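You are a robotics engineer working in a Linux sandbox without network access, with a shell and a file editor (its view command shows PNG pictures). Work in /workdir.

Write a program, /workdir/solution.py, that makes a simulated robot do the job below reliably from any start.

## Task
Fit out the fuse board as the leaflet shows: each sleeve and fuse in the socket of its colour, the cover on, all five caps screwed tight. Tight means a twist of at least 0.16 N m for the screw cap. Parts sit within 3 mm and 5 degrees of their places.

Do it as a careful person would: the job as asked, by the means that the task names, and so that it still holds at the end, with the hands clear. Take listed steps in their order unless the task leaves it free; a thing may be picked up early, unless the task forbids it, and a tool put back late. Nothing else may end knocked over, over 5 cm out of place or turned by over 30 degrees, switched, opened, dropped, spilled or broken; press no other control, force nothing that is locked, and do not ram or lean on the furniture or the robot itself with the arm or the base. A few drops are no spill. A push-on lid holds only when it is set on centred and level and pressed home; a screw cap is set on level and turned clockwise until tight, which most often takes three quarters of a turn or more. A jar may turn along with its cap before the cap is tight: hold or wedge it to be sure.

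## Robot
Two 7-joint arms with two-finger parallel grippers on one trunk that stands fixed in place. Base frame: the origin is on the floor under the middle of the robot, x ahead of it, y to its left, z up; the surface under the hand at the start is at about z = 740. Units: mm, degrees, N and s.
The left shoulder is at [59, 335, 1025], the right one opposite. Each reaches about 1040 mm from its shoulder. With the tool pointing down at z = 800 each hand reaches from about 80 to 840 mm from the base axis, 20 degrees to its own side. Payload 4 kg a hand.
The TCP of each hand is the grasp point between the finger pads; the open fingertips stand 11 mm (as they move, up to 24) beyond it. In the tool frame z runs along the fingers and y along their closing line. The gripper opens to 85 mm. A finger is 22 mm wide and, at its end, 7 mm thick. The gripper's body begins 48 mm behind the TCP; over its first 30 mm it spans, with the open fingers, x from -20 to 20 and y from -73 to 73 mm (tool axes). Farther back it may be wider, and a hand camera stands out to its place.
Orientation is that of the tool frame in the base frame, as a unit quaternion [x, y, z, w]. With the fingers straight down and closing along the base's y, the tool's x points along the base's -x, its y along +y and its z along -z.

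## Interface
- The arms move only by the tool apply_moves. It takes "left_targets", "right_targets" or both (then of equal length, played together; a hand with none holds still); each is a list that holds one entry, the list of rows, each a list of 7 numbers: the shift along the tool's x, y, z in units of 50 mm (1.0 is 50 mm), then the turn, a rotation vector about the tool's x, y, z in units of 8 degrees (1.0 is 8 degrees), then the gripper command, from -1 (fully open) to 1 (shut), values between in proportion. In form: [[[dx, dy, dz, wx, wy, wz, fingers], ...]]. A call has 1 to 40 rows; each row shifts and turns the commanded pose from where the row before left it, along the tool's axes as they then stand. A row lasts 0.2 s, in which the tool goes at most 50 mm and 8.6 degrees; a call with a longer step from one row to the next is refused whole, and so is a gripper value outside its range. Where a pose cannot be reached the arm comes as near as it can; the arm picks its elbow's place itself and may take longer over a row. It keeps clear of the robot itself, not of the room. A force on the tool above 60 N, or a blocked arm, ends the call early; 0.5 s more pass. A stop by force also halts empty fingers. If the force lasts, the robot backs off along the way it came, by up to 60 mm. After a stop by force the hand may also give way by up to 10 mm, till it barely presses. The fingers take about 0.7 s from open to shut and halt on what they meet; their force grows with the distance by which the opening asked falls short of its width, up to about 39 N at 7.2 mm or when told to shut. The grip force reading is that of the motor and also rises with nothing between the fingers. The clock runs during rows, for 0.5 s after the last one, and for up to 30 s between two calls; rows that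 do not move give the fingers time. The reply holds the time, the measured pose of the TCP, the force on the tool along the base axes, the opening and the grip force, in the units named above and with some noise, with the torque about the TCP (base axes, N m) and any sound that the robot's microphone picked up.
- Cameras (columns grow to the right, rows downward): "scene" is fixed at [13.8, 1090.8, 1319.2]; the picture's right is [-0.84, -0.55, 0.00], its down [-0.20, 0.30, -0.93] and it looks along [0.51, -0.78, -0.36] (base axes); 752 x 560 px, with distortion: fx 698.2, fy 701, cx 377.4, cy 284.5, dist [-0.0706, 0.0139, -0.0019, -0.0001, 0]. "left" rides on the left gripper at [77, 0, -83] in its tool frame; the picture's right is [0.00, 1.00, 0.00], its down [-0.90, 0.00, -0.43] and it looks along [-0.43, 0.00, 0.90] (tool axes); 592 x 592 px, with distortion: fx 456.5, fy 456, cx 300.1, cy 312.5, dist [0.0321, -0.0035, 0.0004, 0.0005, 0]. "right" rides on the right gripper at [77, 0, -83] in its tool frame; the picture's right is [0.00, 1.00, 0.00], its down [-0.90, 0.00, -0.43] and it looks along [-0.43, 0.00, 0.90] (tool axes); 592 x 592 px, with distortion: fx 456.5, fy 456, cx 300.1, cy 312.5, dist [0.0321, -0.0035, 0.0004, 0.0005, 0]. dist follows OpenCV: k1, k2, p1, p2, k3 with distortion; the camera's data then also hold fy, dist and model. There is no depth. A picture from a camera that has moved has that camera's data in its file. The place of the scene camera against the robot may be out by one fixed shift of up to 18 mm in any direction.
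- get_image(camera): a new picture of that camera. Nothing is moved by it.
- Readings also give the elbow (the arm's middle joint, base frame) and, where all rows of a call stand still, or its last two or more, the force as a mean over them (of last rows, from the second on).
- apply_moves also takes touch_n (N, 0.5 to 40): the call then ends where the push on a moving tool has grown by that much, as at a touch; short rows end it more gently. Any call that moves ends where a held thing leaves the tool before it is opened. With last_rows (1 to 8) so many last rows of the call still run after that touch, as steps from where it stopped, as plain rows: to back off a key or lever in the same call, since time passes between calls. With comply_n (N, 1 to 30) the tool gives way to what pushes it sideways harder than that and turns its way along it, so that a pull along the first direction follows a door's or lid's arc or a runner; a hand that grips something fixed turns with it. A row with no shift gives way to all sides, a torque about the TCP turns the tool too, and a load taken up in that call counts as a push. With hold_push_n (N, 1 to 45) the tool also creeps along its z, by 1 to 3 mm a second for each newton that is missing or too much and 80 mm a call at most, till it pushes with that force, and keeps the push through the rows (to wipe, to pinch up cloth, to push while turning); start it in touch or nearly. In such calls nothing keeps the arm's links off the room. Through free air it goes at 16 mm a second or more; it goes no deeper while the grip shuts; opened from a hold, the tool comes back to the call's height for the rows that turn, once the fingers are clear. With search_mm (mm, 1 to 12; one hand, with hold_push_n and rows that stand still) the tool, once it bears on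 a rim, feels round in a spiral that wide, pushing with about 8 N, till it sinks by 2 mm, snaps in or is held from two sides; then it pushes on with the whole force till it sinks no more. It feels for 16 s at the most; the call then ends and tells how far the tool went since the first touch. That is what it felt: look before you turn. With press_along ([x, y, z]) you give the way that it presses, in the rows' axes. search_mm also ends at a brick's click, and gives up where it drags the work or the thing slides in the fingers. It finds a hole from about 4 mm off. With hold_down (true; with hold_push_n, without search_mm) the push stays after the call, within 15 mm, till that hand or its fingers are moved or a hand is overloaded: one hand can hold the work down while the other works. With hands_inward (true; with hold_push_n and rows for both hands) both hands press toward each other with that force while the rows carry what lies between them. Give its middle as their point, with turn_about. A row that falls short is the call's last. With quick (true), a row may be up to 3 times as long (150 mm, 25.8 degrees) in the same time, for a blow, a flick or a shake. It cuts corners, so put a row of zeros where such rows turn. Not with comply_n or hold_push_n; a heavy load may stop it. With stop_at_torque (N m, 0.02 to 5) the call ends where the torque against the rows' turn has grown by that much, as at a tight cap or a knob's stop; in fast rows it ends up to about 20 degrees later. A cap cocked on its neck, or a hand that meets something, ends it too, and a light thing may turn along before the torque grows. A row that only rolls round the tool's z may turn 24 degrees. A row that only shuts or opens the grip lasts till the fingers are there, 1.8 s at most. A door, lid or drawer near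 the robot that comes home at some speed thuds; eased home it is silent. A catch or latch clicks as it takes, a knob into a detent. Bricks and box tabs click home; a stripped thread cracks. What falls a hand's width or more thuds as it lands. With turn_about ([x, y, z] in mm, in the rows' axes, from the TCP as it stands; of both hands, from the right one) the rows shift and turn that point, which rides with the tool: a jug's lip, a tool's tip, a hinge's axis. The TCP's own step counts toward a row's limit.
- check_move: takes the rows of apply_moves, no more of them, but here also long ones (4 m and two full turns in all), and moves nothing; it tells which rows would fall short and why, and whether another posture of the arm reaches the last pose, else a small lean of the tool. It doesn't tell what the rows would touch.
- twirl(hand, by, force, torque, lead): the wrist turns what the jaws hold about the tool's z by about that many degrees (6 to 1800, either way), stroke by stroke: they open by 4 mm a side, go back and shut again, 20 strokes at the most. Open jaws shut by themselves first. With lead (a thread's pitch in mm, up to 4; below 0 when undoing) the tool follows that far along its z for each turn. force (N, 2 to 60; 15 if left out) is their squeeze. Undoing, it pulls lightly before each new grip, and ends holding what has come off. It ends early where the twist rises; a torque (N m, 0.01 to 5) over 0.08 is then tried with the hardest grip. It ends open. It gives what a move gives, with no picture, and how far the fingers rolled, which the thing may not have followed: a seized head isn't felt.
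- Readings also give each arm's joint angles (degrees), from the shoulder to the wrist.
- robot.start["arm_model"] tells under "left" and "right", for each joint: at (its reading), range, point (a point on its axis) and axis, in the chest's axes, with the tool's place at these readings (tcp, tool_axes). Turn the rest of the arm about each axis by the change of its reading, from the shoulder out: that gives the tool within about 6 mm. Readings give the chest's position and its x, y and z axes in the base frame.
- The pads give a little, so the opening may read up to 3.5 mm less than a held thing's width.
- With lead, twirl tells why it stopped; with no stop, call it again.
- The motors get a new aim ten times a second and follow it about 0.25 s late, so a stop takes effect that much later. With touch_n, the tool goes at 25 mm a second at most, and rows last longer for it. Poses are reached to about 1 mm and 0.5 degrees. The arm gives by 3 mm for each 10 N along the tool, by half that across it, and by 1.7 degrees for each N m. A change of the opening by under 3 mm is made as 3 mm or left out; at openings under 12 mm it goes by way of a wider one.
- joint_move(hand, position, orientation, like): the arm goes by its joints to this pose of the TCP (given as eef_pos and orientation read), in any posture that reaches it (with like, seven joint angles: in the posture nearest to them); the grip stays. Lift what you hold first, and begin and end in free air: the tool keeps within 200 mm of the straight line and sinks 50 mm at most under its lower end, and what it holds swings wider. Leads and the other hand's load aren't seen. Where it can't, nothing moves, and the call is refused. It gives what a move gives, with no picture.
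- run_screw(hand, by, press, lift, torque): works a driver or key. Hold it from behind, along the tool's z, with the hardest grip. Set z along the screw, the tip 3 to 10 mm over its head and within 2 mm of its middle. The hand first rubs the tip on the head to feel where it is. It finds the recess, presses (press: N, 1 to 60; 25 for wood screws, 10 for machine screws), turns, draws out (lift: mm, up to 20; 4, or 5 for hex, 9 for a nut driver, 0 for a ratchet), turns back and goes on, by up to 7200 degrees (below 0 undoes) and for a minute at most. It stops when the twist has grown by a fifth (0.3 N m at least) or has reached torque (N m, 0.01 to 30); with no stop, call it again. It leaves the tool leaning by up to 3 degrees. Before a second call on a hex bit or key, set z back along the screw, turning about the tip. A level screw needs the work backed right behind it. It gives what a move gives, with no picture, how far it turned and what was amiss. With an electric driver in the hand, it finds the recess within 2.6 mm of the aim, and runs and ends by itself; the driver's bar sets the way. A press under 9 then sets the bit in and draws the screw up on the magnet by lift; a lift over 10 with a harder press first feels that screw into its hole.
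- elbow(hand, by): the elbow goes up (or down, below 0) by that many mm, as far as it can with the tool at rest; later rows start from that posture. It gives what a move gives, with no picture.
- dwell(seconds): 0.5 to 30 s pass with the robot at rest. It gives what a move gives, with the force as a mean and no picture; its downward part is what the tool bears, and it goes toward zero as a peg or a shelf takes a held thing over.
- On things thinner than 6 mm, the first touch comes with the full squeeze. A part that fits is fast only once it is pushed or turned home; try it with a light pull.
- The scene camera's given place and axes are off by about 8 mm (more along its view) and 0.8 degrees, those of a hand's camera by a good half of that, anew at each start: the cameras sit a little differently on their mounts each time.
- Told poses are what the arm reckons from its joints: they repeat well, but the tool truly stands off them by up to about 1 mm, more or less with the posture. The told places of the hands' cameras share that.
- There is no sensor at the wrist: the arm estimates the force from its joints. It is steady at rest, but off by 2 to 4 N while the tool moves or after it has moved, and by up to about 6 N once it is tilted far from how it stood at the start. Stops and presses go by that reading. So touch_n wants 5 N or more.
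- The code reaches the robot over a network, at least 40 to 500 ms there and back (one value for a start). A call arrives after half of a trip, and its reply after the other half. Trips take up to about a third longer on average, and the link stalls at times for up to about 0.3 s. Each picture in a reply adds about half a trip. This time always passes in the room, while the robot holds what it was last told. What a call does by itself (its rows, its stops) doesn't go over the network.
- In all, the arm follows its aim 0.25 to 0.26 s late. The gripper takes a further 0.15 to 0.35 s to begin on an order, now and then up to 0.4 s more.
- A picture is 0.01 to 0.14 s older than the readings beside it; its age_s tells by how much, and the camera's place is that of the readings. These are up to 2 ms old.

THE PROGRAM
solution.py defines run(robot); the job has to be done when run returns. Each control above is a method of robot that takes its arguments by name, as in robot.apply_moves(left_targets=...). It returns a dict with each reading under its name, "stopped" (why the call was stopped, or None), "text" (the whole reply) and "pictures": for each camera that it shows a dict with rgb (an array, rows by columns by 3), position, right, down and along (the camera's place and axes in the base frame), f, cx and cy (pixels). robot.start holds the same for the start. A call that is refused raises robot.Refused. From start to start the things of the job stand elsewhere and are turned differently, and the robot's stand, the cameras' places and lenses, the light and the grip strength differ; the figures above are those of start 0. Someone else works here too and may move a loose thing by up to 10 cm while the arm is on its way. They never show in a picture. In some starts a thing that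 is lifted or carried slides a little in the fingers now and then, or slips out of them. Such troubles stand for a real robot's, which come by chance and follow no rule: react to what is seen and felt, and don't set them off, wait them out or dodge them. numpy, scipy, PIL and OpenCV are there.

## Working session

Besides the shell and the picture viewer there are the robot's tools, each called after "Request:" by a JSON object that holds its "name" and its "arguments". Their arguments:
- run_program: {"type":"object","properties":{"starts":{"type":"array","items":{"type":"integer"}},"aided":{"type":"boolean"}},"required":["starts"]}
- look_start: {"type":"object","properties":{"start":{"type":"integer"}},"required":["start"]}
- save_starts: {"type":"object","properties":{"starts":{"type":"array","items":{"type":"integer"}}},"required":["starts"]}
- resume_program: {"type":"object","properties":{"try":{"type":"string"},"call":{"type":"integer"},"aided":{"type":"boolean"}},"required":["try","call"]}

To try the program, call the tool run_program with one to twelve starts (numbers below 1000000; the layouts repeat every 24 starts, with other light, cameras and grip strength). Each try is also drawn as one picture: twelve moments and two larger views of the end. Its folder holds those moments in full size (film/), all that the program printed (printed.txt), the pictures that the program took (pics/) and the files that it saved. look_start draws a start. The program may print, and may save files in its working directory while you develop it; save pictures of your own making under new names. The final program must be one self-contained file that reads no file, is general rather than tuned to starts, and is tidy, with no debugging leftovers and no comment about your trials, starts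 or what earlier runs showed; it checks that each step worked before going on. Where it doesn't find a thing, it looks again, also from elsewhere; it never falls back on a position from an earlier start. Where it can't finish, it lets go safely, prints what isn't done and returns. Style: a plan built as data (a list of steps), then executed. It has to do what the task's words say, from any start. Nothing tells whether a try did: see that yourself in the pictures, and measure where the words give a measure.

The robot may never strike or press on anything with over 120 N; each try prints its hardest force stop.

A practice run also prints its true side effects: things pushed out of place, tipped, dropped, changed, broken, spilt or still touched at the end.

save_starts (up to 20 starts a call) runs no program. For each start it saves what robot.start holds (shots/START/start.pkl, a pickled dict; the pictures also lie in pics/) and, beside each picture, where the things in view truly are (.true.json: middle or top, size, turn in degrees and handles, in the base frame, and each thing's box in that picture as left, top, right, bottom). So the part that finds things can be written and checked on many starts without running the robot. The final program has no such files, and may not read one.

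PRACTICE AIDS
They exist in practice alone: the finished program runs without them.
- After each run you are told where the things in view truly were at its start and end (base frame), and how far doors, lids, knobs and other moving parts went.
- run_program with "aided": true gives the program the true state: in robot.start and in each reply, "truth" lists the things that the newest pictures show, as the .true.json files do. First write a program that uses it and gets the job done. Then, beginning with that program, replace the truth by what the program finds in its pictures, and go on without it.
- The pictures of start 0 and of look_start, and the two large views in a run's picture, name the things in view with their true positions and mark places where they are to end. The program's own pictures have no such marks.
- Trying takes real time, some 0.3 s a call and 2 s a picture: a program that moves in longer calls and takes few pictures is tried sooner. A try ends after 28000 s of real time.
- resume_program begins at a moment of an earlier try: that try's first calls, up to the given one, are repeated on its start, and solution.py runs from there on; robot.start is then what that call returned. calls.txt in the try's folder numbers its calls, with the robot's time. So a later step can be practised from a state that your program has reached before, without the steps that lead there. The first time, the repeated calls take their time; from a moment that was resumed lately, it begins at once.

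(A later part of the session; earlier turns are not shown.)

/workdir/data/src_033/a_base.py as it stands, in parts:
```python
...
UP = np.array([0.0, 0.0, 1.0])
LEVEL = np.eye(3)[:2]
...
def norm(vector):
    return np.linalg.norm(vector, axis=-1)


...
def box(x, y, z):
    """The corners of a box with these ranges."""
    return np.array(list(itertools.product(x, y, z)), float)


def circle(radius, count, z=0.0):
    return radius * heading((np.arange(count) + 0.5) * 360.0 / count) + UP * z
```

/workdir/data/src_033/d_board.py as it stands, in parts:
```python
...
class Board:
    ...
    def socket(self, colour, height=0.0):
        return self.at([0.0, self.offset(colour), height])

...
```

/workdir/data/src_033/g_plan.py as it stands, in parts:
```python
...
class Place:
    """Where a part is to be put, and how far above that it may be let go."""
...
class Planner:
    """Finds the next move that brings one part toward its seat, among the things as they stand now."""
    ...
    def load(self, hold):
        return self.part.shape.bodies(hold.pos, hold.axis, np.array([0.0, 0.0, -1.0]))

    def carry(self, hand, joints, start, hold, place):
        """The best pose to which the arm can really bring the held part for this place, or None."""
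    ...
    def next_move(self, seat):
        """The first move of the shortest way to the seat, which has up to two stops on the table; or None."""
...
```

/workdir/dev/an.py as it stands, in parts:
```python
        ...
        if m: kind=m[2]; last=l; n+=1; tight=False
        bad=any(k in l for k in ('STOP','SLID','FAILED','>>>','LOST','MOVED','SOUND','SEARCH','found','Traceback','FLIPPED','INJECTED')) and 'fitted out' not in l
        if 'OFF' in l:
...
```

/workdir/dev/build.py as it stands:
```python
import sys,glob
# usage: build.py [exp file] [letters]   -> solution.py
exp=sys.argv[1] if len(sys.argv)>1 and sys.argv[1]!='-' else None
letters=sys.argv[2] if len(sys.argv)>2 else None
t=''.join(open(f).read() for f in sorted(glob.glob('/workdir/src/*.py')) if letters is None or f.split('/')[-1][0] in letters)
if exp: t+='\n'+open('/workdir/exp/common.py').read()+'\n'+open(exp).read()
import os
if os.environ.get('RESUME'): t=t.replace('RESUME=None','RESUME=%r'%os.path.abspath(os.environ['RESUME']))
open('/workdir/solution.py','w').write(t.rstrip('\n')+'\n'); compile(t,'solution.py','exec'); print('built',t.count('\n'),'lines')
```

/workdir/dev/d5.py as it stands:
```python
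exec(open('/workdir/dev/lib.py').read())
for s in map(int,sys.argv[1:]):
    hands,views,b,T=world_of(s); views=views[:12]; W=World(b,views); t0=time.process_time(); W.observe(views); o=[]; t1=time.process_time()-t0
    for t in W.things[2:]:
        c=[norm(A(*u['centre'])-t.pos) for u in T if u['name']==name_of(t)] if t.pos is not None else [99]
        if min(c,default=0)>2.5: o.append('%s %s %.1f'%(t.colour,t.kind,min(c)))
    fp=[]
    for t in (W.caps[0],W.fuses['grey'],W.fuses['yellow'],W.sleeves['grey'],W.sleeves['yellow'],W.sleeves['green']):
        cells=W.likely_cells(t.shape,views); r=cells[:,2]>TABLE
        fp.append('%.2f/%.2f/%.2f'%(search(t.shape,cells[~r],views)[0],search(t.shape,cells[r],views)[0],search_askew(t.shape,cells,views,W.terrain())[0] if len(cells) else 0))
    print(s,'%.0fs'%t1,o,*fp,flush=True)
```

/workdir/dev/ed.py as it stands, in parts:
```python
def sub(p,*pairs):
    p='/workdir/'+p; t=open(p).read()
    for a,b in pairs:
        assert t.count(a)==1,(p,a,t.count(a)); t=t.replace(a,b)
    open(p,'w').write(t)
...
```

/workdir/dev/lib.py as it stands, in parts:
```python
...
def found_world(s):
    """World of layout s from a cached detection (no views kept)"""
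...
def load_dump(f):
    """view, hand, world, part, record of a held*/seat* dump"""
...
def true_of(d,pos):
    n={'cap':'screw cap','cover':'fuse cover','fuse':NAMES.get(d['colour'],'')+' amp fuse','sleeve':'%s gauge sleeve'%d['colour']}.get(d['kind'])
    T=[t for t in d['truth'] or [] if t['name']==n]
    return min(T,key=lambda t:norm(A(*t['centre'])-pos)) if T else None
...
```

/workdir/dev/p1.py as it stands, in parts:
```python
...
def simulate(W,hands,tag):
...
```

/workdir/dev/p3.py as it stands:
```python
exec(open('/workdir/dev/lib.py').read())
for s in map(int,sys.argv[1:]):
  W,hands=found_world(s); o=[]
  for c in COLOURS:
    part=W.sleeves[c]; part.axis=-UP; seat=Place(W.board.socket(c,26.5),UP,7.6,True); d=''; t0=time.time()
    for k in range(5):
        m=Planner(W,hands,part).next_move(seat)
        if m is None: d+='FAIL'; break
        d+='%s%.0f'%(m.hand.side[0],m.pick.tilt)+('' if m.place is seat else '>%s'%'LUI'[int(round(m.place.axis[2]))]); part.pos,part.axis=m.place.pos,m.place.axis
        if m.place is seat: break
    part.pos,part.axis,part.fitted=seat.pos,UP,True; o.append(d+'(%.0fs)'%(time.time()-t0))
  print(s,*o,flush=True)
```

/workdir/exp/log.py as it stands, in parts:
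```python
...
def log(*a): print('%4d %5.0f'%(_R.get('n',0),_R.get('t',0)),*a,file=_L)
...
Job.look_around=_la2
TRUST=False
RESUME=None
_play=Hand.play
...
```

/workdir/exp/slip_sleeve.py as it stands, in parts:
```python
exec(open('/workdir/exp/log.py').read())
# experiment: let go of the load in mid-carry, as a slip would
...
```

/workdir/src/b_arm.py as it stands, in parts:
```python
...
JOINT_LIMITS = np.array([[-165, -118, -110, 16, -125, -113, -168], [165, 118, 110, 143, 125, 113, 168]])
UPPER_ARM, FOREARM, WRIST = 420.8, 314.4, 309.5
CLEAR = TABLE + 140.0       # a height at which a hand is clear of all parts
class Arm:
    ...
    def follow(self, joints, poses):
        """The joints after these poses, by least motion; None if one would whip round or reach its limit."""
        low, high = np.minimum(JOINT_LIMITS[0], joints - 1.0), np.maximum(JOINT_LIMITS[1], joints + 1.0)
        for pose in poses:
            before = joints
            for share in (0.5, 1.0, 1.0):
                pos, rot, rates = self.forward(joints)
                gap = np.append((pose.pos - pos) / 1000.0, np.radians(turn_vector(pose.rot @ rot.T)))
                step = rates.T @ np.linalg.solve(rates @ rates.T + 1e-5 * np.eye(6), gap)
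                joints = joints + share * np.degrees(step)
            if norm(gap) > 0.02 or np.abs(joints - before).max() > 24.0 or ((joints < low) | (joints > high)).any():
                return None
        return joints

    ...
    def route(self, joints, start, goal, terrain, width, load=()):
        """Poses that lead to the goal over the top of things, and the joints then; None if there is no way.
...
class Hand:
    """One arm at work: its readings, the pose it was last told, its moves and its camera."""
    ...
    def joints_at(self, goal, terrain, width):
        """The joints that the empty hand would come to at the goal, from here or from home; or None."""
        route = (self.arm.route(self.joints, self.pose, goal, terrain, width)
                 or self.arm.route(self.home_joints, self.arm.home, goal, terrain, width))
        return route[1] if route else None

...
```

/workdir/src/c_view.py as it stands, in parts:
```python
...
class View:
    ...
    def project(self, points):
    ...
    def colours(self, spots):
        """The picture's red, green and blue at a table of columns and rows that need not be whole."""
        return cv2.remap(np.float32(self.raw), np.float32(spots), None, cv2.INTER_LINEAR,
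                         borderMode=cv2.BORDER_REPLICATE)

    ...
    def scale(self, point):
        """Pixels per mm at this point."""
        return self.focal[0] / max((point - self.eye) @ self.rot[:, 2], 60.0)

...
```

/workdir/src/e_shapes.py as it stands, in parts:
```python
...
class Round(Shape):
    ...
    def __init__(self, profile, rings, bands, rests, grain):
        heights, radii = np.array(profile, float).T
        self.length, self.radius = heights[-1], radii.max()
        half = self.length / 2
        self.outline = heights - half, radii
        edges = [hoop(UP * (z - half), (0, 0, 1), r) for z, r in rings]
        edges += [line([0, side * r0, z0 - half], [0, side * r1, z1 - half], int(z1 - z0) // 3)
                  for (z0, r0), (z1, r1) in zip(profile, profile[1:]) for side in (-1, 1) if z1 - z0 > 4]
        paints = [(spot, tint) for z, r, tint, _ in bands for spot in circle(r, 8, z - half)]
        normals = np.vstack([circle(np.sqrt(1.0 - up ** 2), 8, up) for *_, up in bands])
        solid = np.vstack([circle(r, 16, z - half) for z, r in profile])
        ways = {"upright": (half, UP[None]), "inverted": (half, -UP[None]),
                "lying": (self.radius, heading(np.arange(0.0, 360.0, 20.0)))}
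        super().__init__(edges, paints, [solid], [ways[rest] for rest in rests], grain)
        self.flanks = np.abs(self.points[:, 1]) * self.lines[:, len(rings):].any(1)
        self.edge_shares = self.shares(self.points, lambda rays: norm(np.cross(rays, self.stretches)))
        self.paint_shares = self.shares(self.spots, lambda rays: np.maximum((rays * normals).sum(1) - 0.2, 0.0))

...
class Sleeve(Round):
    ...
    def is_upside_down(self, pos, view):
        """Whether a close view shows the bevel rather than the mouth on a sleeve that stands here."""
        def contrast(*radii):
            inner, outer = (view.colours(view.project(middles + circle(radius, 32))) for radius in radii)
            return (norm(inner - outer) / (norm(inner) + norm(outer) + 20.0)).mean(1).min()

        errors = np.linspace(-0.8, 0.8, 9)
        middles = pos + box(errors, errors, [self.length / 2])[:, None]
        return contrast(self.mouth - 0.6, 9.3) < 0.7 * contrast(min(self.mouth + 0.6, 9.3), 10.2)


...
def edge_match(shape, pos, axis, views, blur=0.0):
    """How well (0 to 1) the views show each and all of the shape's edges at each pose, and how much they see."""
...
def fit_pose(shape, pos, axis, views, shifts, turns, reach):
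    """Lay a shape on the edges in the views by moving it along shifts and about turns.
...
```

```bash
cd /workdir; export OMP_NUM_THREADS=1 OPENBLAS_NUM_THREADS=1; python dev/an.py 036 135 60 | grep -v "Trying again: the held\|height None\|^   (" | cut -c1-140; grep -h " height [-0-9]" runs/036*/log.txt | awk '{print $NF}' | sort | uniq -c
```

```text
== 036_start107 takes 18 stages 8 surveys 6 rolls  |  485  1163 cpu 166 real 616 mem 300 DONE
  53   144 INJECTED slip green sleeve row 5 of 11 far 72
  83   202   found green sleeve [623.8 200.6 750.8] [-1.  -0.1  0. ] 
 154   385 >>> Trying again: the fingers did not get a proper hold of the sleeve.
 158   393   MOVED red sleeve [798.3 417.9 749.5] [822.7 496.  749.5]
 199   482 INJECTED slip grey sleeve row 7 of 12 far 56
 229   535   found grey sleeve [451.9  -7.3 750.8] [-1.  -0.3  0. ] 
 247   590   FLIPPED grey sleeve [-0. -0. -1.] err [0.1 0.7 0.5] tilt 180
 258   643 >>> Trying again: the right arm did not get there: it fell short.
 295   717   found grey sleeve [449.8   3.3 750.8] [1. 0. 0.] 
 321   789 INJECTED slip grey sleeve row 4 of 12 far 111
 352   853   found grey sleeve [469.5   2.8 749.5] [0. 0. 1.] 
 397   972 INJECTED slip blue sleeve row 6 of 12 far 76
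 427  1026   found blue sleeve [476.5 -28.1 750.8] [0.5 0.9 0. ] 
== 036_start108 takes 18 stages 9 surveys 7 rolls  |  511  1255 cpu 178 real 651 mem 341 DONE
  53   146 INJECTED slip green sleeve row 3 of 13 far 153
  83   202   found green sleeve [400.3 125.2 749.5] [0. 0. 1.] 
  87   223   FLIPPED green sleeve [-0. -0. -1.] err [ 0.4 -0.2  0.5] tilt 180
 207   523   LOST yellow fuse [452.4 297.9 765. ]
 233   570   found yellow fuse [451.5 297.3 765. ] [0. 0. 1.] 
 237   588   LOST yellow fuse [451.5 297.3 765. ]
 263   636   found yellow fuse [451.3 297.7 765. ] [0. 0. 1.] 
 290   713 INJECTED slip yellow sleeve row 4 of 17 far 210
 321   772   found yellow sleeve [469.4 -64.7 749.5] [0. 0. 1.] 
 323   783   FLIPPED yellow sleeve [-0. -0. -1.] err [0.3 0.1 0.5] tilt 180
 366   904 INJECTED slip yellow sleeve row 7 of 17 far 152
 397   958   found yellow sleeve [493.1 -60.4 749.5] [0. 0. 1.] 
 406   985 INJECTED slip yellow sleeve row 10 of 13 far 19
 438  1044   found yellow sleeve [ 432.5 -255.7  750.8] [-0.6  0.8  0. ] 
 458  1108   FLIPPED yellow sleeve [-0. -0. -1.] 
== 036_start109 takes 12 stages 3 surveys 5 rolls  |  345   973 cpu 90 real 433 mem 298 DONE
  69   215 INJECTED slip green sleeve row 5 of 19 far 224
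  99   289   found green sleeve [449.4 -33.5 749.5] [0. 0. 1.] 
 110   330 INJECTED slip green sleeve row 4 of 16 far 195
 140   402   found green sleeve [470.5 -16.7 749.5] [0. 0. 1.] 
 182   526 INJECTED slip red sleeve row 14 of 17 far 20
 213   596   found red sleeve [536.4  14.8 749.5] [0. 0. 1.] 
 213   596   MOVED grey sleeve [532.6   0.5 749.5] [523.1  -3.9 749.5]
 242   691 INJECTED slip grey sleeve row 3 of 11 far 111
 273   768   found grey sleeve [522.7  -3.3 749.5] [0. 0. 1.] 
== 036_start110 takes 13 stages 5 surveys 4 rolls  |  336   895 cpu 106 real 433 mem 297 DONE
  68   195 INJECTED slip green sleeve row 5 of 17 far 186
  98   258   found green sleeve [468.7  25.7 749.5] [0. 0. 1.] 
 126   333 INJECTED slip red sleeve row 4 of 23 far 324
 155   392   found red sleeve [648.3 470.8 750.8] [-0.8 -0.6  0. ] 
 191   509   FLIPPED red sleeve [-0. -0. -1.] err [ 0.5 -0.8  0.5] tilt 180
 250   684 INJECTED slip grey sleeve row 4 of 23 far 325
 280   747   found grey sleeve [556.5 399.9 749.5] [0. 0. 1.] 
heights {'sleeve': '-1.5..1.5'}
lower off {'sleeve': '[-0.7 -0.5 -2.5]..[ 0.4  0.6 -0.7]'}
     20 0
```

```bash
cd /workdir; awk '$1>=244 && $1<=300' runs/036_start107/log.txt | cut -c1-220; sed -n '252,262p' runs/036_start107/calls.txt | cut -c1-200
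```

```text
 247   590   FLIPPED grey sleeve [-0. -0. -1.] err [0.1 0.7 0.5] tilt 180
 256   632 take grey sleeve r [449.4  -1.8 749.5] yaw -15 tilt 50 open 34 w 20.8 hold [-6.2 -0.  24.9] lag [-0.1  1.  -0.3] err [-0.6  0.2  0.5] tilt 180
 257   642   OFF right 39 [0.9 0.1 0.8] [0.1 3.3 0.1] q [ 94.7  45.9  50.1 120.8 160.3  -5.7 -41.7]
 258   643   OFF right 3 [0.8 0.  0.3] [0.1 3.4 0. ] q [ 94.6  45.9  50.  120.8 160.3  -5.7 -41.7]
 258   643 >>> Trying again: the right arm did not get there: it fell short.
 259   644   OFF right 5 [0.8 0.  0.4] [0.1 3.4 0. ] q [ 94.6  45.9  50.  120.8 160.3  -5.7 -41.7]
 260   645   OFF right 3 [0.8 0.  0.4] [0.1 3.4 0. ] q [ 94.6  45.9  50.  120.8 160.3  -5.7 -41.7]
 265   657 let_go
 270   674   height None  err [147.7  17.1  16.5] tilt 90
 295   717   found grey sleeve [449.8   3.3 750.8] [1. 0. 0.] 
 295   717 survey; lost: []
252 624.0 s apply_moves
253 627.2 s apply_moves
254 628.2 s apply_moves
255 629.4 s apply_moves
256 631.6 s apply_moves
257 642.2 s apply_moves
258 642.9 s apply_moves
259 643.9 s apply_moves
260 644.7 s apply_moves
261 648.7 s apply_moves
262 649.8 s apply_moves
```

```bash
cd /workdir; export OMP_NUM_THREADS=1 OPENBLAS_NUM_THREADS=1; ls runs/036_start107/state02[45]*; cat > dev/p4.py <<'E'
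exec(open('/workdir/dev/lib.py').read())
W,hands=found_world(11); d=pickle.load(open(sys.argv[1],'rb'))
for t,(p,a,f) in zip(W.things,d['things']): t.pos,t.axis,t.fitted=p,a,f
part=W.sleeves['grey']; seat=Place(W.board.socket('grey',26.5),UP,7.6,True); P=Planner(W,hands[1:],part); m=P.next_move(seat); h=m.hand
print(m.pick,m.place); q=h.joints_at(m.pick,P.terrain,34); print(q)
pose=P.carry(h,q,m.pick,m.hold,m.place); print(pose)
poses,after=h.arm.route(q,m.pick,pose,P.terrain,21,P.load(m.hold))
for p in poses:
    q2=h.arm.follow(q,[p]); print(p.pos,'%.0f %.0f'%(p.yaw,p.tilt),np.round(q2),'%.0f'%np.abs(q2-q).max()); q=q2
E
python dev/p4.py $(ls runs/036_start107/state02[45]* | tail -1)
```

```text
runs/036_start107/state0245.pkl
runs/036_start107/state0247.pkl
runs/036_start107/state0251.pkl
Pose(pos=array([434.48,   2.21, 769.96]), yaw=np.float64(-15.0), tilt=50.0) Place(pos=array([450.  ,   0.  , 750.75]), axis=array([1., 0., 0.]), short=2.0, fixed=False, either_way=False)
[104.34  68.01  53.92 112.77   6.41  13.37 -97.71]
Pose(pos=array([429.54,  -0.  , 768.19]), yaw=-180.0, tilt=-40.0)
[434.48   2.21 789.08] -15 50 [105.  65.  55. 113.   7.  15. -97.] 3
[434.48   2.21 808.2 ] -15 50 [105.  63.  56. 113.   8.  16. -95.] 3
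[434.48   2.21 827.32] -15 50 [106.  60.  57. 114.   9.  18. -94.] 3
[434.31   2.13 828.59] -8 47 [104.  56.  56. 118.  13.  10. -90.] 8
[434.14   2.06 829.77] -2 44 [101.  51.  54. 122.  17.   2. -85.] 7
[433.97   1.98 830.84] 5 41 [ 96.  47.  52. 125.  22.  -3. -80.] 6
[433.8    1.91 831.82] 12 38 [ 90.  42.  47. 126.  28.  -7. -75.] 6
[433.63   1.83 832.69] 19 34 [ 82.  38.  41. 126.  35.  -8. -71.] 8
[433.46   1.75 833.45] 25 31 [ 71.  34.  31. 125.  43.  -6. -68.] 11
[433.29   1.68 834.1 ] 32 28 [ 56.  31.  14. 123.  52.  -1. -66.] 17
[433.12   1.6  834.64] 39 25 [ 35.  31. -10. 120.  57.   8. -59.] 24
[432.95   1.52 835.07] 46 22 [ 21.  34. -27. 116.  53.  17. -45.] 18
[432.78   1.45 835.38] 52 19 [ 13.  38. -38. 112.  49.  24. -32.] 13
[432.61   1.37 835.57] 59 16 [  9.  41. -44. 109.  47.  32. -21.] 11
[432.44   1.3  835.65] 66 13 [  7.  44. -48. 105.  45.  39. -12.] 9
[432.27   1.22 835.65] 72 10 [  7.  46. -51. 101.  45.  45.  -4.] 8
[432.1    1.14 835.65] 79 7 [  8.  48. -53.  98.  44.  51.   2.] 7
[431.93   1.07 835.62] 86 3 [  9.  50. -54.  94.  45.  56.   9.] 6
[431.76   0.99 835.47] 93 0 [ 11.  51. -54.  92.  46.  61.  14.] 6
[431.59   0.91 835.2 ] 99 -3 [ 13.  52. -54.  90.  47.  65.  19.] 5
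[431.42   0.84 834.82] 106 -6 [ 16.  53. -54.  89.  49.  68.  24.] 5
[431.25   0.76 834.32] 113 -9 [ 18.  53. -54.  88.  51.  71.  28.] 4
[431.08   0.69 833.71] 119 -12 [ 20.  54. -53.  88.  54.  72.  32.] 4
[430.91   0.61 832.99] 126 -15 [ 22.  54. -53.  89.  57.  73.  35.] 3
[430.74   0.53 832.16] 133 -18 [ 24.  53. -52.  91.  60.  74.  38.] 3
[430.57   0.46 831.23] 140 -21 [ 25.  53. -52.  94.  64.  74.  40.] 4
[430.39   0.38 830.19] 146 -24 [ 27.  52. -51.  97.  68.  73.  41.] 4
[430.22   0.3  829.05] 153 -28 [ 28.  52. -51. 101.  72.  72.  42.] 5
[430.05   0.23 827.82] 160 -31 [ 29.  51. -50. 105.  78.  70.  42.] 5
[429.88   0.15 826.49] 167 -34 [ 30.  50. -49. 110.  83.  69.  41.] 6
[429.71   0.08 825.07] 173 -37 [ 31.  50. -48. 115.  90.  68.  39.] 7
[429.54  -0.   823.57] 180 -40 [ 31.  50. -47. 120.  98.  67.  36.] 8
[429.54  -0.   805.11] 180 -40 [ 32.  52. -45. 120. 101.  67.  33.] 3
[429.54  -0.   786.65] 180 -40 [ 33.  55. -44. 120. 104.  68.  31.] 3
[429.54  -0.   768.19] 180 -40 [ 33.  57. -43. 120. 106.  68.  29.] 3
```

```bash
cd /workdir; export OMP_NUM_THREADS=1 OPENBLAS_NUM_THREADS=1; cat > dev/p5.py <<'E'
exec(open('/workdir/dev/p1.py').read().split("if __name__")[0])
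def worst(arm,q,poses):
    w=(0,)
    for p in poses:
        q2=arm.follow(q,[p])
        if q2 is None: return (99,)
        w=max(w,(round(np.abs(q2-q).max()),int(np.abs(q2-q).argmax())+1,round(q2[4]),round(q2[5]))); q=q2
    return w
_nm=Planner.next_move
def nm(P,seat):
    m=_nm(P,seat)
    if m:
        h=m.hand; poses,q=h.arm.route(h.joints,h.pose,m.pick,P.terrain,m.hold.opening); a=worst(h.arm,h.joints,poses)
        pose=P.carry(h,q,m.pick,m.hold,m.place); b=worst(h.arm,q,h.arm.route(q,m.pick,pose,P.terrain,m.hold.width,P.load(m.hold))[0])
        print('W',a[0],b[0],P.part.kind,a,b,m.pick.tilt)
    return m
Planner.next_move=nm
for s in map(int,sys.argv[1:]): W,hands=found_world(s); simulate(W,hands,s)
E
(python dev/p5.py $(seq 0 11) > /tmp/p_a.txt 2>&1 &) ; python dev/p5.py $(seq 12 23) > /tmp/p_b.txt 2>&1; sleep 25; cat /tmp/p_a.txt /tmp/p_b.txt > /tmp/p.txt; grep -c ^W /tmp/p.txt; for c in 2 3; do grep ^W /tmp/p.txt | awk -v c=$c '{print int($c/3)*3}' | sort -n | uniq -c | tr '\n' ';'; echo; done; grep ^W /tmp/p.txt | awk '$2>16||$3>16' | head -30
```

```text
434
    264 3;    105 6;     44 9;     16 12;      4 15;      1 18;
     35 0;    238 3;     63 6;     65 9;     25 12;      6 15;      1 18;      1 21;
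W 12 22 cap (12, 1, 35, 9) (22, 3, 52, 14) 50.0
W 17 12 cover (17, 4, 3, 78) (12, 4, 3, 73) 25.0
W 10 20 cap (10, 7, -20, 30) (20, 3, -49, 10) 50.0
W 19 11 cover (19, 4, -2, 73) (11, 4, -2, 69) 37.0
```

```bash
cd /workdir; export OMP_NUM_THREADS=1 OPENBLAS_NUM_THREADS=1; cat > /tmp/e.py <<'E'
exec(open('/workdir/dev/ed.py').read())
sub('src/b_arm.py',
('''np.abs(joints - before).max() > 24.0 or ((joints < low) | (joints > high)).any():''','''(np.abs(joints - before) > JOINT_STEPS).any() or ((joints < low) | (joints > high)).any():'''),
('''UPPER_ARM, FOREARM''','''JOINT_STEPS = np.array([16, 24, 16, 24, 16, 24, 20])    # in one row; with more, the arm is near a dead point
UPPER_ARM, FOREARM'''))
sub('src/b_arm.py',
('''            if norm(gap) > 0.02 or (np.abs(joints - before) > JOINT_STEPS).any() or ((joints < low) | (joints > high)).any():
''','''            if norm(gap) > 0.02 or ((np.abs(joints - before) > JOINT_STEPS) | (joints < low) | (joints > high)).any():
'''))
sub('exp/log.py',('''TRUST=False
''','''_go=Hand.go
def _go2(s,poses):
    q=s.arm.follow(s.joints,poses); q0=s.joints
    try: return _go(s,poses)
    finally:
        if q is not None and np.abs(q-s.joints).max()>15 and not s.reply['stopped']: log('  JOINTS',s.side,q0,'foreseen',q,'got',s.joints)
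Hand.go=_go2
TRUST=False
'''))
sub('dev/an.py',("'FLIPPED',","'FLIPPED','JOINTS',"))
E
python /tmp/e.py; (python dev/p1.py $(seq 0 11) > /tmp/p_a.txt 2>&1 &) ; python dev/p1.py $(seq 12 23) > /tmp/p_b.txt 2>&1; sleep 25; cat /tmp/p_a.txt /tmp/p_b.txt > /tmp/p.txt; wc -l /tmp/p.txt; grep -c FAIL /tmp/p.txt; tr -cd '>' < /tmp/p.txt | wc -c; python dev/p3.py 9 11
```

```text
24 /tmp/p.txt
0
50
9 l50>Ll-25>Ul0(10s) l50>Ll-25>Ul0(11s) l50>Ll-25>Ul0(12s) l50>Ll-25>Ul0(11s) l50>Ll-25>Ul0(11s)
11 l50>Lr-25>Ul0(11s) l50>Lr-25>Ul0(10s) l50>Lr-25>Ul0(10s) l50>Lr-25>Ur0(9s) l50>Lr-25>Ur0(10s)
```

```bash
cd /workdir; export OMP_NUM_THREADS=1 OPENBLAS_NUM_THREADS=1; cat > dev/u4.py <<'E'
exec(open('/workdir/dev/lib.py').read())
# hover dumps: check scores of the target, and the sleeve end test
R=[];S=[]
for f in sorted(sum((glob.glob('runs/%s_start*/hover*.pkl'%r) for r in sys.argv[1:]),[])):
    v,h,W,part,d=load_dump(f); pos,axis=d['place']; t=true_of(d,pos)
    if t is None or norm(pos-t['centre'])>5: continue
    p,a=fit_pose(part.shape,pos,axis,[v],3*LEVEL,3*UP,min(3*v.scale(pos),9)); s=edge_match(part.shape,p[None],a[None],[v])[0][0]
    R.append((s,norm((p-t['centre'])[:2]),d['colour'] or '',d['kind'],t['tilt'],f[5:]))
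    if d['kind']=='sleeve' and abs(axis[2])>.99:
        def contrast(*radii):
            m=p+box(np.linspace(-.8,.8,9),np.linspace(-.8,.8,9),[9.5])[:,None]; i,o=(v.colours(v.project(m+circle(r,32))) for r in radii)
            return (norm(i-o)/(norm(i)+norm(o)+20)).mean(1).min()
        mo=part.shape.mouth; S.append((contrast(mo-.6,9.3)/contrast(min(mo+.6,9.3),10.2),t['tilt'],d['colour'],f[5:]))
R.sort(); print(len(R))
for r in R[:8]: print('%.2f err %.1f %s %s %s %s'%r)
print('worst err',sorted(R,key=lambda r:-r[1])[:3])
print('inverted',' '.join('%.2f'%s[0] for s in sorted(S) if s[1]>90)); print('upright',len(S),[('%.2f'%s[0],*s[2:]) for s in sorted(S) if s[1]<90][:4])
E
python dev/u4.py 036; python dev/d5.py 0 5 10 15 20 | cut -c1-200
```

```text
67
0.50 err 0.5 grey sleeve 90 036_start107/hover0299.pkl
0.52 err 1.2 grey sleeve 90 036_start107/hover0232.pkl
0.54 err 0.8 yellow sleeve 90 036_start108/hover0342.pkl
0.57 err 0.6 red sleeve 90 036_start110/hover0174.pkl
0.58 err 0.4 blue sleeve 90 036_start107/hover0430.pkl
0.59 err 1.0 green sleeve 90 036_start107/hover0117.pkl
0.60 err 0.3 yellow sleeve 90 036_start108/hover0476.pkl
0.60 err 1.5 grey sleeve 0 036_start107/hover0314.pkl
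worst err [(np.float64(0.6893313790077443), np.float64(1.5460320588580099), 'red', 'sleeve', 90, '036_start110/hover0158.pkl'), (np.float64(0.6013805405501558), np.float64(1.516899832749124), 'grey', 'sleeve', 0, '036_start107/hover0314.pkl'), (np.float64(0.7042403712000114), np.float64(1.3692315739796086), 'red', 'sleeve', 0, '036_start107/hover0175.pkl')]
inverted 0.10 0.19 0.21 0.22 0.28 0.30 0.38 0.50
upright 55 [('1.83', 'yellow', '036_start110/hover0318.pkl'), ('2.28', 'yellow', '036_start109/hover0327.pkl'), ('3.05', 'yellow', '036_start108/hover0207.pkl'), ('3.11', 'yellow', '036_start108/hover0237.pkl')]
0 11s [] 0.01/0.11/0.18 0.18/0.11/0.16 0.00/0.11/0.13 0.18/0.20/0.29 0.00/0.17/0.23 0.00/0.14/0.17
5 12s [] 0.02/0.11/0.18 0.06/0.08/0.13 0.04/0.09/0.12 0.07/0.14/0.29 0.15/0.04/0.13 0.00/0.09/0.14
10 11s [] 0.00/0.12/0.27 0.18/0.13/0.16 0.07/0.10/0.12 0.25/0.19/0.22 0.00/0.12/0.18 0.00/0.14/0.23
15 10s [] 0.04/0.13/0.31 0.13/0.08/0.11 0.15/0.10/0.13 0.06/0.18/0.27 0.00/0.06/0.22 0.00/0.11/0.16
20 11s [] 0.01/0.13/0.30 0.08/0.12/0.13 0.07/0.10/0.13 0.09/0.14/0.23 0.00/0.10/0.21 0.00/0.10/0.14
```

```bash
cd /workdir; sed -i 's/< 0.7 \* contrast(/< 0.8 * contrast(/' src/e_shapes.py; python dev/build.py exp/log.py
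```

```text
built 1861 lines
```

Request:
{"name": "run_program", "arguments": {"starts": [111,112,113,114,115,116,117]}}

```text
start 111: the program ran to its end; ended at 1388 s after 423 calls; force stops 0; side effects: none; picture: runs/037_start111/film.png
truly, at the start (base frame, mm): fuse cover middle [693.0, 140.0, 752.0], turned -90.0 degrees; green gauge sleeve middle [445.0, 457.0, 749.0], turned -137.0 degrees; six amp fuse middle [588.0, 304.0, 770.0], turned -163.0 degrees; red gauge sleeve middle [487.0, 153.0, 749.0], turned -67.0 degrees; ten amp fuse middle [807.0, 305.0, 765.0], turned 27.0 degrees; grey gauge sleeve middle [340.0, 316.0, 749.0], turned 137.0 degrees; sixteen amp fuse middle [506.0, 311.0, 765.0], turned -52.0 degrees; blue gauge sleeve middle [613.0, 592.0, 749.0], turned -43.0 degrees; twenty amp fuse middle [607.0, 405.0, 765.0], turned -75.0 degrees; yellow gauge sleeve middle [446.0, 186.0, 749.0], turned 97.0 degrees; twenty-five amp fuse middle [774.0, 374.0, 765.0], turned -105.0 degrees; screw cap middle [492.0, -244.0, 757.0], turned 5.0 degrees; screw cap middle [684.0, -333.0, 757.0], turned 24.0 degrees; screw cap middle [737.0, -70.0, 757.0], turned 34.0 degrees; screw cap middle [460.0, -26.0, 757.0], turned 20.0 degrees; screw cap middle [762.0, -184.0, 757.0], turned -74.0 degrees
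truly, at the end (base frame, mm): fuse cover middle [599.0, 120.0, 762.0], turned -90.0 degrees; six amp fuse middle [598.0, 240.0, 786.0], turned -163.0 degrees; ten amp fuse middle [599.0, 180.0, 786.0], turned 27.0 degrees; sixteen amp fuse middle [598.0, 119.0, 786.0], turned -52.0 degrees; twenty amp fuse middle [598.0, 60.0, 786.0], turned -75.0 degrees; yellow gauge sleeve middle [598.0, -1.0, 766.0], turned 98.0 degrees; twenty-five amp fuse middle [598.0, 0.0, 786.0], turned -105.0 degrees; screw cap middle [598.0, 60.0, 792.0], turned 1.0 degrees; screw cap middle [598.0, 0.0, 792.0], turned 75.0 degrees; screw cap middle [598.0, 180.0, 792.0], turned -12.0 degrees; screw cap middle [598.0, 240.0, 792.0], turned -90.0 degrees; screw cap middle [598.0, 120.0, 792.0], turned -14.0 degrees; fuse holder middle [710.0, 435.0, 751.0], turned -90.0 degrees
The fuse board is fitted out.

start 112: the program ran to its end; ended at 1230 s after 373 calls; force stops 0; side effects: none; picture: runs/037_start112/film.png
truly, at the start (base frame, mm): fuse cover middle [744.0, 86.0, 752.0], turned -82.0 degrees; green gauge sleeve middle [583.0, 458.0, 749.0], turned -87.0 degrees; six amp fuse middle [596.0, 345.0, 765.0], turned 148.0 degrees; red gauge sleeve middle [469.0, 122.0, 749.0], turned -81.0 degrees; ten amp fuse middle [780.0, 329.0, 765.0], turned 87.0 degrees; grey gauge sleeve middle [637.0, 359.0, 749.0], turned -6.0 degrees; sixteen amp fuse middle [842.0, 574.0, 765.0], turned 151.0 degrees; blue gauge sleeve middle [464.0, 419.0, 749.0], turned 87.0 degrees; twenty amp fuse middle [733.0, 273.0, 765.0], turned -153.0 degrees; yellow gauge sleeve middle [652.0, 503.0, 749.0], turned 22.0 degrees; twenty-five amp fuse middle [460.0, 282.0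, 765.0], turned -7.0 degrees; screw cap middle [657.0, -189.0, 757.0], turned -38.0 degrees; screw cap middle [501.0, -179.0, 757.0], turned -140.0 degrees; screw cap middle [476.0, -65.0, 757.0], turned -43.0 degrees; screw cap middle [574.0, -91.0, 757.0], turned -127.0 degrees; screw cap middle [709.0, -277.0, 757.0], turned 159.0 degrees
truly, at the end (base frame, mm): fuse cover middle [598.0, 119.0, 762.0], turned -90.0 degrees; six amp fuse middle [598.0, 239.0, 786.0], turned 148.0 degrees; ten amp fuse middle [598.0, 180.0, 786.0], turned 87.0 degrees; sixteen amp fuse middle [599.0, 120.0, 786.0], turned 151.0 degrees; twenty amp fuse middle [598.0, 59.0, 786.0], turned -153.0 degrees; yellow gauge sleeve middle [597.0, 0.0, 766.0], turned 24.0 degrees; twenty-five amp fuse middle [598.0, 0.0, 786.0], turned -127.0 degrees; screw cap middle [598.0, 60.0, 792.0], turned 1.0 degrees; screw cap middle [598.0, 120.0, 792.0], turned -7.0 degrees; screw cap middle [598.0, 240.0, 792.0], turned -1.0 degrees; screw cap middle [598.0, 180.0, 792.0], turned 50.0 degrees; screw cap middle [598.0, 0.0, 792.0], turned -44.0 degrees; fuse holder middle [710.0, 435.0, 751.0], turned -90.0 degrees
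The fuse board is fitted out.

start 113: the program ran to its end; ended at 1418 s after 429 calls; force stops 0; side effects: none; picture: runs/037_start113/film.png
truly, at the start (base frame, mm): fuse cover middle [461.0, -258.0, 752.0], turned -47.0 degrees; green gauge sleeve middle [694.0, 128.0, 749.0], turned -166.0 degrees; six amp fuse middle [500.0, 388.0, 765.0], turned 161.0 degrees; red gauge sleeve middle [567.0, 288.0, 749.0], turned 122.0 degrees; ten amp fuse middle [475.0, 335.0, 765.0], turned -2.0 degrees; grey gauge sleeve middle [688.0, 8.0, 749.0], turned -92.0 degrees; sixteen amp fuse middle [623.0, 238.0, 765.0], turned 54.0 degrees; blue gauge sleeve middle [567.0, 225.0, 749.0], turned -19.0 degrees; twenty amp fuse middle [502.0, 232.0, 765.0], turned 37.0 degrees; yellow gauge sleeve middle [477.0, 55.0, 749.0], turned -120.0 degrees; twenty-five amp fuse middle [881.0, 368.0, 765.0], turned -160.0 degrees; screw cap middle [680.0, -192.0, 757.0], turned 120.0 degrees; screw cap middle [425.0, -24.0, 757.0], turned 15.0 degrees; screw cap middle [746.0, -63.0, 757.0], turned -147.0 degrees; screw cap middle [561.0, -459.0, 757.0], turned -104.0 degrees; screw cap middle [769.0, -163.0, 757.0], turned -60.0 degrees
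truly, at the end (base frame, mm): fuse cover middle [598.0, 20.0, 762.0], turned 90.0 degrees; six amp fuse middle [597.0, 140.0, 786.0], turned 161.0 degrees; ten amp fuse middle [598.0, 80.0, 786.0], turned -2.0 degrees; sixteen amp fuse middle [598.0, 20.0, 786.0], turned 54.0 degrees; blue gauge sleeve middle [598.0, -41.0, 766.0], turned -20.0 degrees; twenty amp fuse middle [598.0, -40.0, 786.0], turned 37.0 degrees; yellow gauge sleeve middle [598.0, -100.0, 766.0], turned -109.0 degrees; twenty-five amp fuse middle [598.0, -100.0, 786.0], turned -160.0 degrees; screw cap middle [598.0, -40.0, 792.0], turned 3.0 degrees; screw cap middle [598.0, 140.0, 792.0], turned 60.0 degrees; screw cap middle [598.0, 80.0, 792.0], turned -17.0 degrees; screw cap middle [598.0, -100.0, 792.0], turned 60.0 degrees; screw cap middle [598.0, 20.0, 792.0], turned -13.0 degrees; fuse holder middle [710.0, 335.0, 751.0], turned -90.0 degrees
The fuse board is fitted out.

start 114: the program ran to its end; ended at 1584 s after 493 calls; force stops 0; side effects: none; picture: runs/037_start114/film.png
truly, at the start (base frame, mm): fuse cover middle [704.0, 103.0, 752.0], turned -96.0 degrees; green gauge sleeve middle [533.0, 299.0, 749.0], turned 57.0 degrees; six amp fuse middle [595.0, 354.0, 765.0], turned 84.0 degrees; red gauge sleeve middle [442.0, 252.0, 749.0], turned 102.0 degrees; ten amp fuse middle [624.0, 451.0, 765.0], turned 162.0 degrees; grey gauge sleeve middle [496.0, 465.0, 749.0], turned -73.0 degrees; sixteen amp fuse middle [538.0, 369.0, 765.0], turned -171.0 degrees; blue gauge sleeve middle [625.0, 578.0, 749.0], turned 110.0 degrees; twenty amp fuse middle [790.0, 169.0, 765.0], turned 138.0 degrees; yellow gauge sleeve middle [889.0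, 350.0, 749.0], turned -132.0 degrees; twenty-five amp fuse middle [585.0, 400.0, 765.0], turned 153.0 degrees; screw cap middle [721.0, -257.0, 757.0], turned 137.0 degrees; screw cap middle [641.0, -316.0, 757.0], turned -180.0 degrees; screw cap middle [729.0, -110.0, 757.0], turned 114.0 degrees; screw cap middle [579.0, -131.0, 757.0], turned 124.0 degrees; screw cap middle [654.0, -152.0, 757.0], turned -138.0 degrees
truly, at the end (base frame, mm): fuse cover middle [598.0, 120.0, 762.0], turned -90.0 degrees; six amp fuse middle [598.0, 240.0, 786.0], turned 84.0 degrees; ten amp fuse middle [598.0, 180.0, 786.0], turned 167.0 degrees; sixteen amp fuse middle [598.0, 119.0, 786.0], turned -170.0 degrees; twenty amp fuse middle [597.0, 60.0, 786.0], turned 138.0 degrees; yellow gauge sleeve middle [598.0, 0.0, 766.0], turned -135.0 degrees; twenty-five amp fuse middle [598.0, 0.0, 786.0], turned 153.0 degrees; screw cap middle [598.0, 60.0, 792.0], turned 25.0 degrees; screw cap middle [598.0, 0.0, 792.0], turned -43.0 degrees; screw cap middle [598.0, 240.0, 792.0], turned 15.0 degrees; screw cap middle [598.0, 180.0, 792.0], turned -105.0 degrees; screw cap middle [598.0, 120.0, 792.0], turned -28.0 degrees; fuse holder middle [710.0, 435.0, 751.0], turned -90.0 degrees
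Trying again: the left arm did not get there: stopped in row 7 (left hand): the held thing left the tool; the commanded pose is now the measured one.
The fuse board is fitted out.

start 115: the program ran to its end; ended at 1329 s after 404 calls; force stops 0; side effects: none; picture: runs/037_start115/film.png
truly, at the start (base frame, mm): fuse cover middle [726.0, 21.0, 752.0], turned -86.0 degrees; green gauge sleeve middle [572.0, 425.0, 749.0], turned -164.0 degrees; six amp fuse middle [520.0, 262.0, 765.0], turned 68.0 degrees; red gauge sleeve middle [548.0, 523.0, 749.0], turned -14.0 degrees; ten amp fuse middle [638.0, 393.0, 765.0], turned 75.0 degrees; grey gauge sleeve middle [468.0, 227.0, 749.0], turned -102.0 degrees; sixteen amp fuse middle [579.0, 310.0, 765.0], turned 93.0 degrees; blue gauge sleeve middle [755.0, 211.0, 749.0], turned -176.0 degrees; twenty amp fuse middle [816.0, 522.0, 765.0], turned -75.0 degrees; yellow gauge sleeve middle [432.0, 411.0, 749.0], turned 18.0 degrees; twenty-five amp fuse middle [651.0, 298.0, 765.0], turned 73.0 degrees; screw cap middle [660.0, -248.0, 757.0], turned -140.0 degrees; screw cap middle [452.0, -235.0, 757.0], turned -154.0 degrees; screw cap middle [730.0, -269.0, 757.0], turned 169.0 degrees; screw cap middle [605.0, -193.0, 757.0], turned -127.0 degrees; screw cap middle [685.0, -364.0, 757.0], turned -109.0 degrees
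truly, at the end (base frame, mm): fuse cover middle [598.0, 70.0, 762.0], turned -90.0 degrees; six amp fuse middle [598.0, 190.0, 786.0], turned 68.0 degrees; ten amp fuse middle [598.0, 130.0, 786.0], turned 76.0 degrees; sixteen amp fuse middle [598.0, 70.0, 786.0], turned 93.0 degrees; twenty amp fuse middle [598.0, 10.0, 786.0], turned -75.0 degrees; yellow gauge sleeve middle [598.0, -51.0, 766.0], turned 18.0 degrees; twenty-five amp fuse middle [598.0, -50.0, 786.0], turned 73.0 degrees; screw cap middle [598.0, 70.0, 792.0], turned 0.0 degrees; screw cap middle [598.0, 130.0, 792.0], turned 1.0 degrees; screw cap middle [598.0, 10.0, 792.0], turned -45.0 degrees; screw cap middle [598.0, 190.0, 792.0], turned 16.0 degrees; screw cap middle [598.0, -50.0, 792.0], turned 74.0 degrees; fuse holder middle [710.0, 385.0, 751.0], turned -90.0 degrees
The fuse board is fitted out.

start 116: the program ran to its end; ended at 1480 s after 418 calls; force stops 0; side effects: none; picture: runs/037_start116/film.png
truly, at the start (base frame, mm): fuse cover middle [712.0, -82.0, 752.0], turned -89.0 degrees; green gauge sleeve middle [486.0, -107.0, 749.0], turned -14.0 degrees; six amp fuse middle [652.0, -133.0, 765.0], turned -56.0 degrees; red gauge sleeve middle [834.0, 237.0, 749.0], turned 96.0 degrees; ten amp fuse middle [475.0, 257.0, 765.0], turned 36.0 degrees; grey gauge sleeve middle [490.0, -61.0, 749.0], turned 161.0 degrees; sixteen amp fuse middle [611.0, 344.0, 765.0], turned -121.0 degrees; blue gauge sleeve middle [451.0, 37.0, 749.0], turned -165.0 degrees; twenty amp fuse middle [622.0, 272.0, 765.0], turned -91.0 degrees; yellow gauge sleeve middle [409.0, -49.0, 749.0], turned 126.0 degrees; twenty-five amp fuse middle [514.0, 383.0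, 765.0], turned -158.0 degrees; screw cap middle [689.0, -420.0, 757.0], turned 55.0 degrees; screw cap middle [598.0, -317.0, 757.0], turned -91.0 degrees; screw cap middle [426.0, -379.0, 757.0], turned 118.0 degrees; screw cap middle [542.0, -503.0, 757.0], turned 25.0 degrees; screw cap middle [687.0, -325.0, 757.0], turned -117.0 degrees
truly, at the end (base frame, mm): fuse cover middle [598.0, -80.0, 762.0], turned -90.0 degrees; six amp fuse middle [597.0, 40.0, 786.0], turned -56.0 degrees; ten amp fuse middle [598.0, -20.0, 786.0], turned 36.0 degrees; grey gauge sleeve middle [597.0, -79.0, 766.0], turned 163.0 degrees; twenty amp fuse middle [597.0, -139.0, 786.0], turned -101.0 degrees; yellow gauge sleeve middle [598.0, -200.0, 767.0], turned 125.0 degrees; twenty-five amp fuse middle [598.0, -199.0, 786.0], turned -158.0 degrees; screw cap middle [598.0, -140.0, 792.0], turned 107.0 degrees; screw cap middle [598.0, 40.0, 792.0], turned -1.0 degrees; screw cap middle [598.0, -80.0, 792.0], turned 30.0 degrees; screw cap middle [598.0, -200.0, 792.0], turned 77.0 degrees; screw cap middle [598.0, -20.0, 792.0], turned 2.0 degrees
The fuse board is fitted out.

start 117: the program ran to its end; ended at 1629 s after 499 calls; force stops 0; side effects: none; picture: runs/037_start117/film.png
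truly, at the start (base frame, mm): fuse cover middle [716.0, 24.0, 752.0], turned -90.0 degrees; green gauge sleeve middle [445.0, 4.0, 749.0], turned 33.0 degrees; six amp fuse middle [626.0, 486.0, 765.0], turned 142.0 degrees; red gauge sleeve middle [650.0, 205.0, 749.0], turned 48.0 degrees; ten amp fuse middle [771.0, 510.0, 765.0], turned -166.0 degrees; grey gauge sleeve middle [455.0, 305.0, 749.0], turned -150.0 degrees; sixteen amp fuse middle [777.0, 182.0, 765.0], turned -90.0 degrees; blue gauge sleeve middle [448.0, 117.0, 749.0], turned 52.0 degrees; twenty amp fuse middle [632.0, 337.0, 765.0], turned -108.0 degrees; yellow gauge sleeve middle [479.0, 165.0, 749.0], turned -74.0 degrees; twenty-five amp fuse middle [493.0, 440.0, 765.0], turned -97.0 degrees; screw cap middle [497.0, -127.0, 757.0], turned 29.0 degrees; screw cap middle [783.0, -303.0, 757.0], turned 7.0 degrees; screw cap middle [523.0, -263.0, 757.0], turned -76.0 degrees; screw cap middle [555.0, -349.0, 757.0], turned -43.0 degrees; screw cap middle [618.0, -246.0, 757.0], turned -11.0 degrees
truly, at the end (base frame, mm): fuse cover middle [598.0, 20.0, 762.0], turned -90.0 degrees; six amp fuse middle [598.0, 140.0, 786.0], turned 142.0 degrees; ten amp fuse middle [598.0, 80.0, 786.0], turned -166.0 degrees; sixteen amp fuse middle [597.0, 20.0, 786.0], turned -90.0 degrees; blue gauge sleeve middle [598.0, -40.0, 766.0], turned 49.0 degrees; twenty-five amp fuse middle [598.0, -100.0, 786.0], turned 158.0 degrees; screw cap middle [598.0, 140.0, 792.0], turned 12.0 degrees; screw cap middle [598.0, -40.0, 792.0], turned -12.0 degrees; screw cap middle [598.0, 20.0, 792.0], turned -1.0 degrees; screw cap middle [598.0, -100.0, 792.0], turned 75.0 degrees; screw cap middle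 [598.0, 80.0, 792.0], turned 0.0 degrees; fuse holder middle [710.0, 335.0, 751.0], turned -90.0 degrees
The fuse board is fitted out.
```

```bash
cd /workdir; export OMP_NUM_THREADS=1 OPENBLAS_NUM_THREADS=1; cp solution.py data/solution_037.py; python dev/an.py 037 135 20 | cut -c1-170
```

```text
== 037_start111 takes 18 stages 2 surveys 1 rolls 882 910! 1 872 883 871 |  423  1388 cpu 63 real 671 mem 286 DONE
   ( 345   955 take  cap r [430.2   3.  757. ] yaw -0 tilt -12 open 47 w 33.2 hold [-7.8 -0.  14.4] lag [-0.1  0.1)
 346   960   JOINTS right [ 42.7  51.5  10.9  82.3 -18.3  58.3 -23.9] foreseen [102.6  94.1  78.7  94.5 -16.2   7.3 -80.3] got [ 102.  
 354   984   JOINTS right [ 102.    89.7   76.1   95.3   13.9    6.5 -106.2] foreseen [  70.    77.6  102.4   55.4   93.4 -107.1  -12.7
== 037_start112 takes 16 stages 0 surveys 1 rolls 871 871 871 886 860 |  373  1230 cpu 54 real 614 mem 290 DONE
   ( 324   968 take  cap r [ 657.8 -189.1  757. ] yaw 7 tilt -12 open 47 w 34.0 hold [-8.   0.  13.7] lag [-0.1 -0)
 325   972   JOINTS right [14.8 68.9  7.4 40.5 -7.7 83.  -2.8] foreseen [101.8  90.8  73.6 105.5 -42.8  -5.6 -51.4] got [100.6  87.8  7
== 037_start113 takes 17 stages 1 surveys 2 rolls 872 910! 2 861 860 872 |  429  1418 cpu 68 real 685 mem 338 DONE
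   ( 306   884 take  cap r [ 768.8 -164.3  757. ] yaw -15 tilt 25 open 47 w 34.0 hold [-6.6  0.   6.8] lag [-0.4 -)
 317   912   LOST  cap [430.   0. 757.]
 343   966   found  cap [430.3   4.4 757. ] [ 1. -0.  0.] 
   ( 381  1157 take  cap r [ 680.1 -192.1  757. ] yaw 164 tilt -25 open 47 w 34.0 hold [-7.4 -0.  15.3] lag [-0.1 )
 383  1164   held SLID d [ 1.2  0.  -1.8] ang 0.2  was 
== 037_start114 takes 21 stages 4 surveys 2 rolls 883 910! 2 886 886 860 |  493  1584 cpu 98 real 775 mem 290 DONE
   ( 102   248 take blue sleeve l [625.1 578.  749.5] yaw 0 tilt 0 open 34 w 21.3 hold [-0.3  0.  28.3] lag [-0.2 )
 103   250   STOP apply_moves stopped in row 7 (left hand): the held thing left the tool; the commanded pose is now the measured one
 103   250 >>> Trying again: the left arm did not get there: stopped in row 7 (left hand): the held thing left the tool; the commanded 
 107   259   height None  
 134   313   found blue sleeve [640.5 503.7 750.8] [-0.6  0.8  0. ] 
   ( 143   344 take blue sleeve l [640.9 503.3 750.8] yaw 307 tilt 50 open 34 w 22.0 hold [ 1.1 -0.  24.5] lag [-0)
 153   370   FLIPPED blue sleeve [-0. -0. -1.] 
 156   393   JOINTS right [-24.3  30.5  17.4  78.7  -9.1  72.1  22.1] foreseen [ 101.6   55.4   49.4  113.    32.    21.3 -114.7] got [
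== 037_start115 takes 16 stages 0 surveys 1 rolls 910! 1 910! 21 910! 18 860 872 |  404  1329 cpu 56 real 653 mem 291 DONE
== 037_start116 takes 17 stages 1 surveys 1 rolls 860 910! 1 870 872 910! 1 |  418  1480 cpu 70 real 721 mem 287 DONE
   ( 223   588 take blue fuse l [621.3 271.4 765. ] yaw 0 tilt 25 open 34 w 20.9 hold [-4.7  0.  24.7] lag [ 0.1 -)
 225   594   held SLID d [-4.1  0.   5.5] ang 1.9  was 
 232   609   STOP apply_moves stopped in row 3 (left hand): it sank and bears again, or is held from two sides; the commanded pose is n
 232   609   SEARCH ["left joints allow a turn about the tool's z of: [260.0, -160.0]", 'the left tool went since the first touch: [-3.
   ( 385  1320 take  cap r [ 541.9 -502.6  757. ] yaw 70 tilt -35 open 47 w 34.3 hold [-6.8 -0.  16.9] lag [-0.1 -)
 387  1325   held SLID d [ 0.7  0.  -2.6] ang 1.2  was 
== 037_start117 takes 18 stages 2 surveys 3 rolls 872 872 900! 1 900! 1 872 |  499  1628 cpu 74 real 763 mem 338 DONE
   ( 244   609 take  cap r [ 497.4 -127.1  757. ] yaw 74 tilt 0 open 47 w 34.5 hold [-7.7  0.  18.7] lag [0.1 0.3 )
 256   638   LOST  cap [430.   0. 757.]
 285   698   found  cap [429.8  -4.3 757. ] [ 1. -0.  0.] 
   ( 295   724 take  cap r [430.5  -3.7 757. ] yaw -1 tilt -12 open 47 w 33.2 hold [-8.   0.  14.5] lag [-0.3 -0.2)
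 296   730   JOINTS right [ 56.   54.8  36.3  84.5 -39.3  64.8  -8.5] foreseen [103.3 100.1  86.6  90.4 -45.7  14.9 -56. ] got [ 101.7 
   ( 326   876 take  cap r [ 618.2 -246.   757. ] yaw 34 tilt -12 open 47 w 34.0 hold [-7.9 -0.  14.3] lag [-0.3  )
 327   885   JOINTS right [12.4 59.8  2.3 61.7  3.1 69.5 21.5] foreseen [102.9  93.8  77.1 101.8 -10.8   0.  -85.7] got [ 99.8  85.4  6
   ( 394  1213 take  cap r [ 783.5 -303.5  757. ] yaw 52 tilt 25 open 47 w 34.5 hold [-6.4  0.   8.3] lag [0.3 0.3)
 406  1246   LOST  cap [430.   0. 757.]
 432  1301   found  cap [429.5   3.5 757. ] [1. 0. 0.] 
heights {'sleeve': '-1.5..0.5', 'cover': '-2.5..0.5', 'fuse': '-2.0..1.5', 'cap': '-0.5..1.5', 'capT': '-0.5..2.0'}
lower off {'sleeve': '[-0.5 -0.6 -2.9]..[ 0.8  1.  -0.4]', 'cover': '[-0.5 -0.9 -2.4]..[ 0.7  0.4 -1.8]', 'fuse': '[-2.1 -0.7 -5.2]..[ 0.8  1.2 -2.5]', 'cap': '[-1.1 -1.1
```

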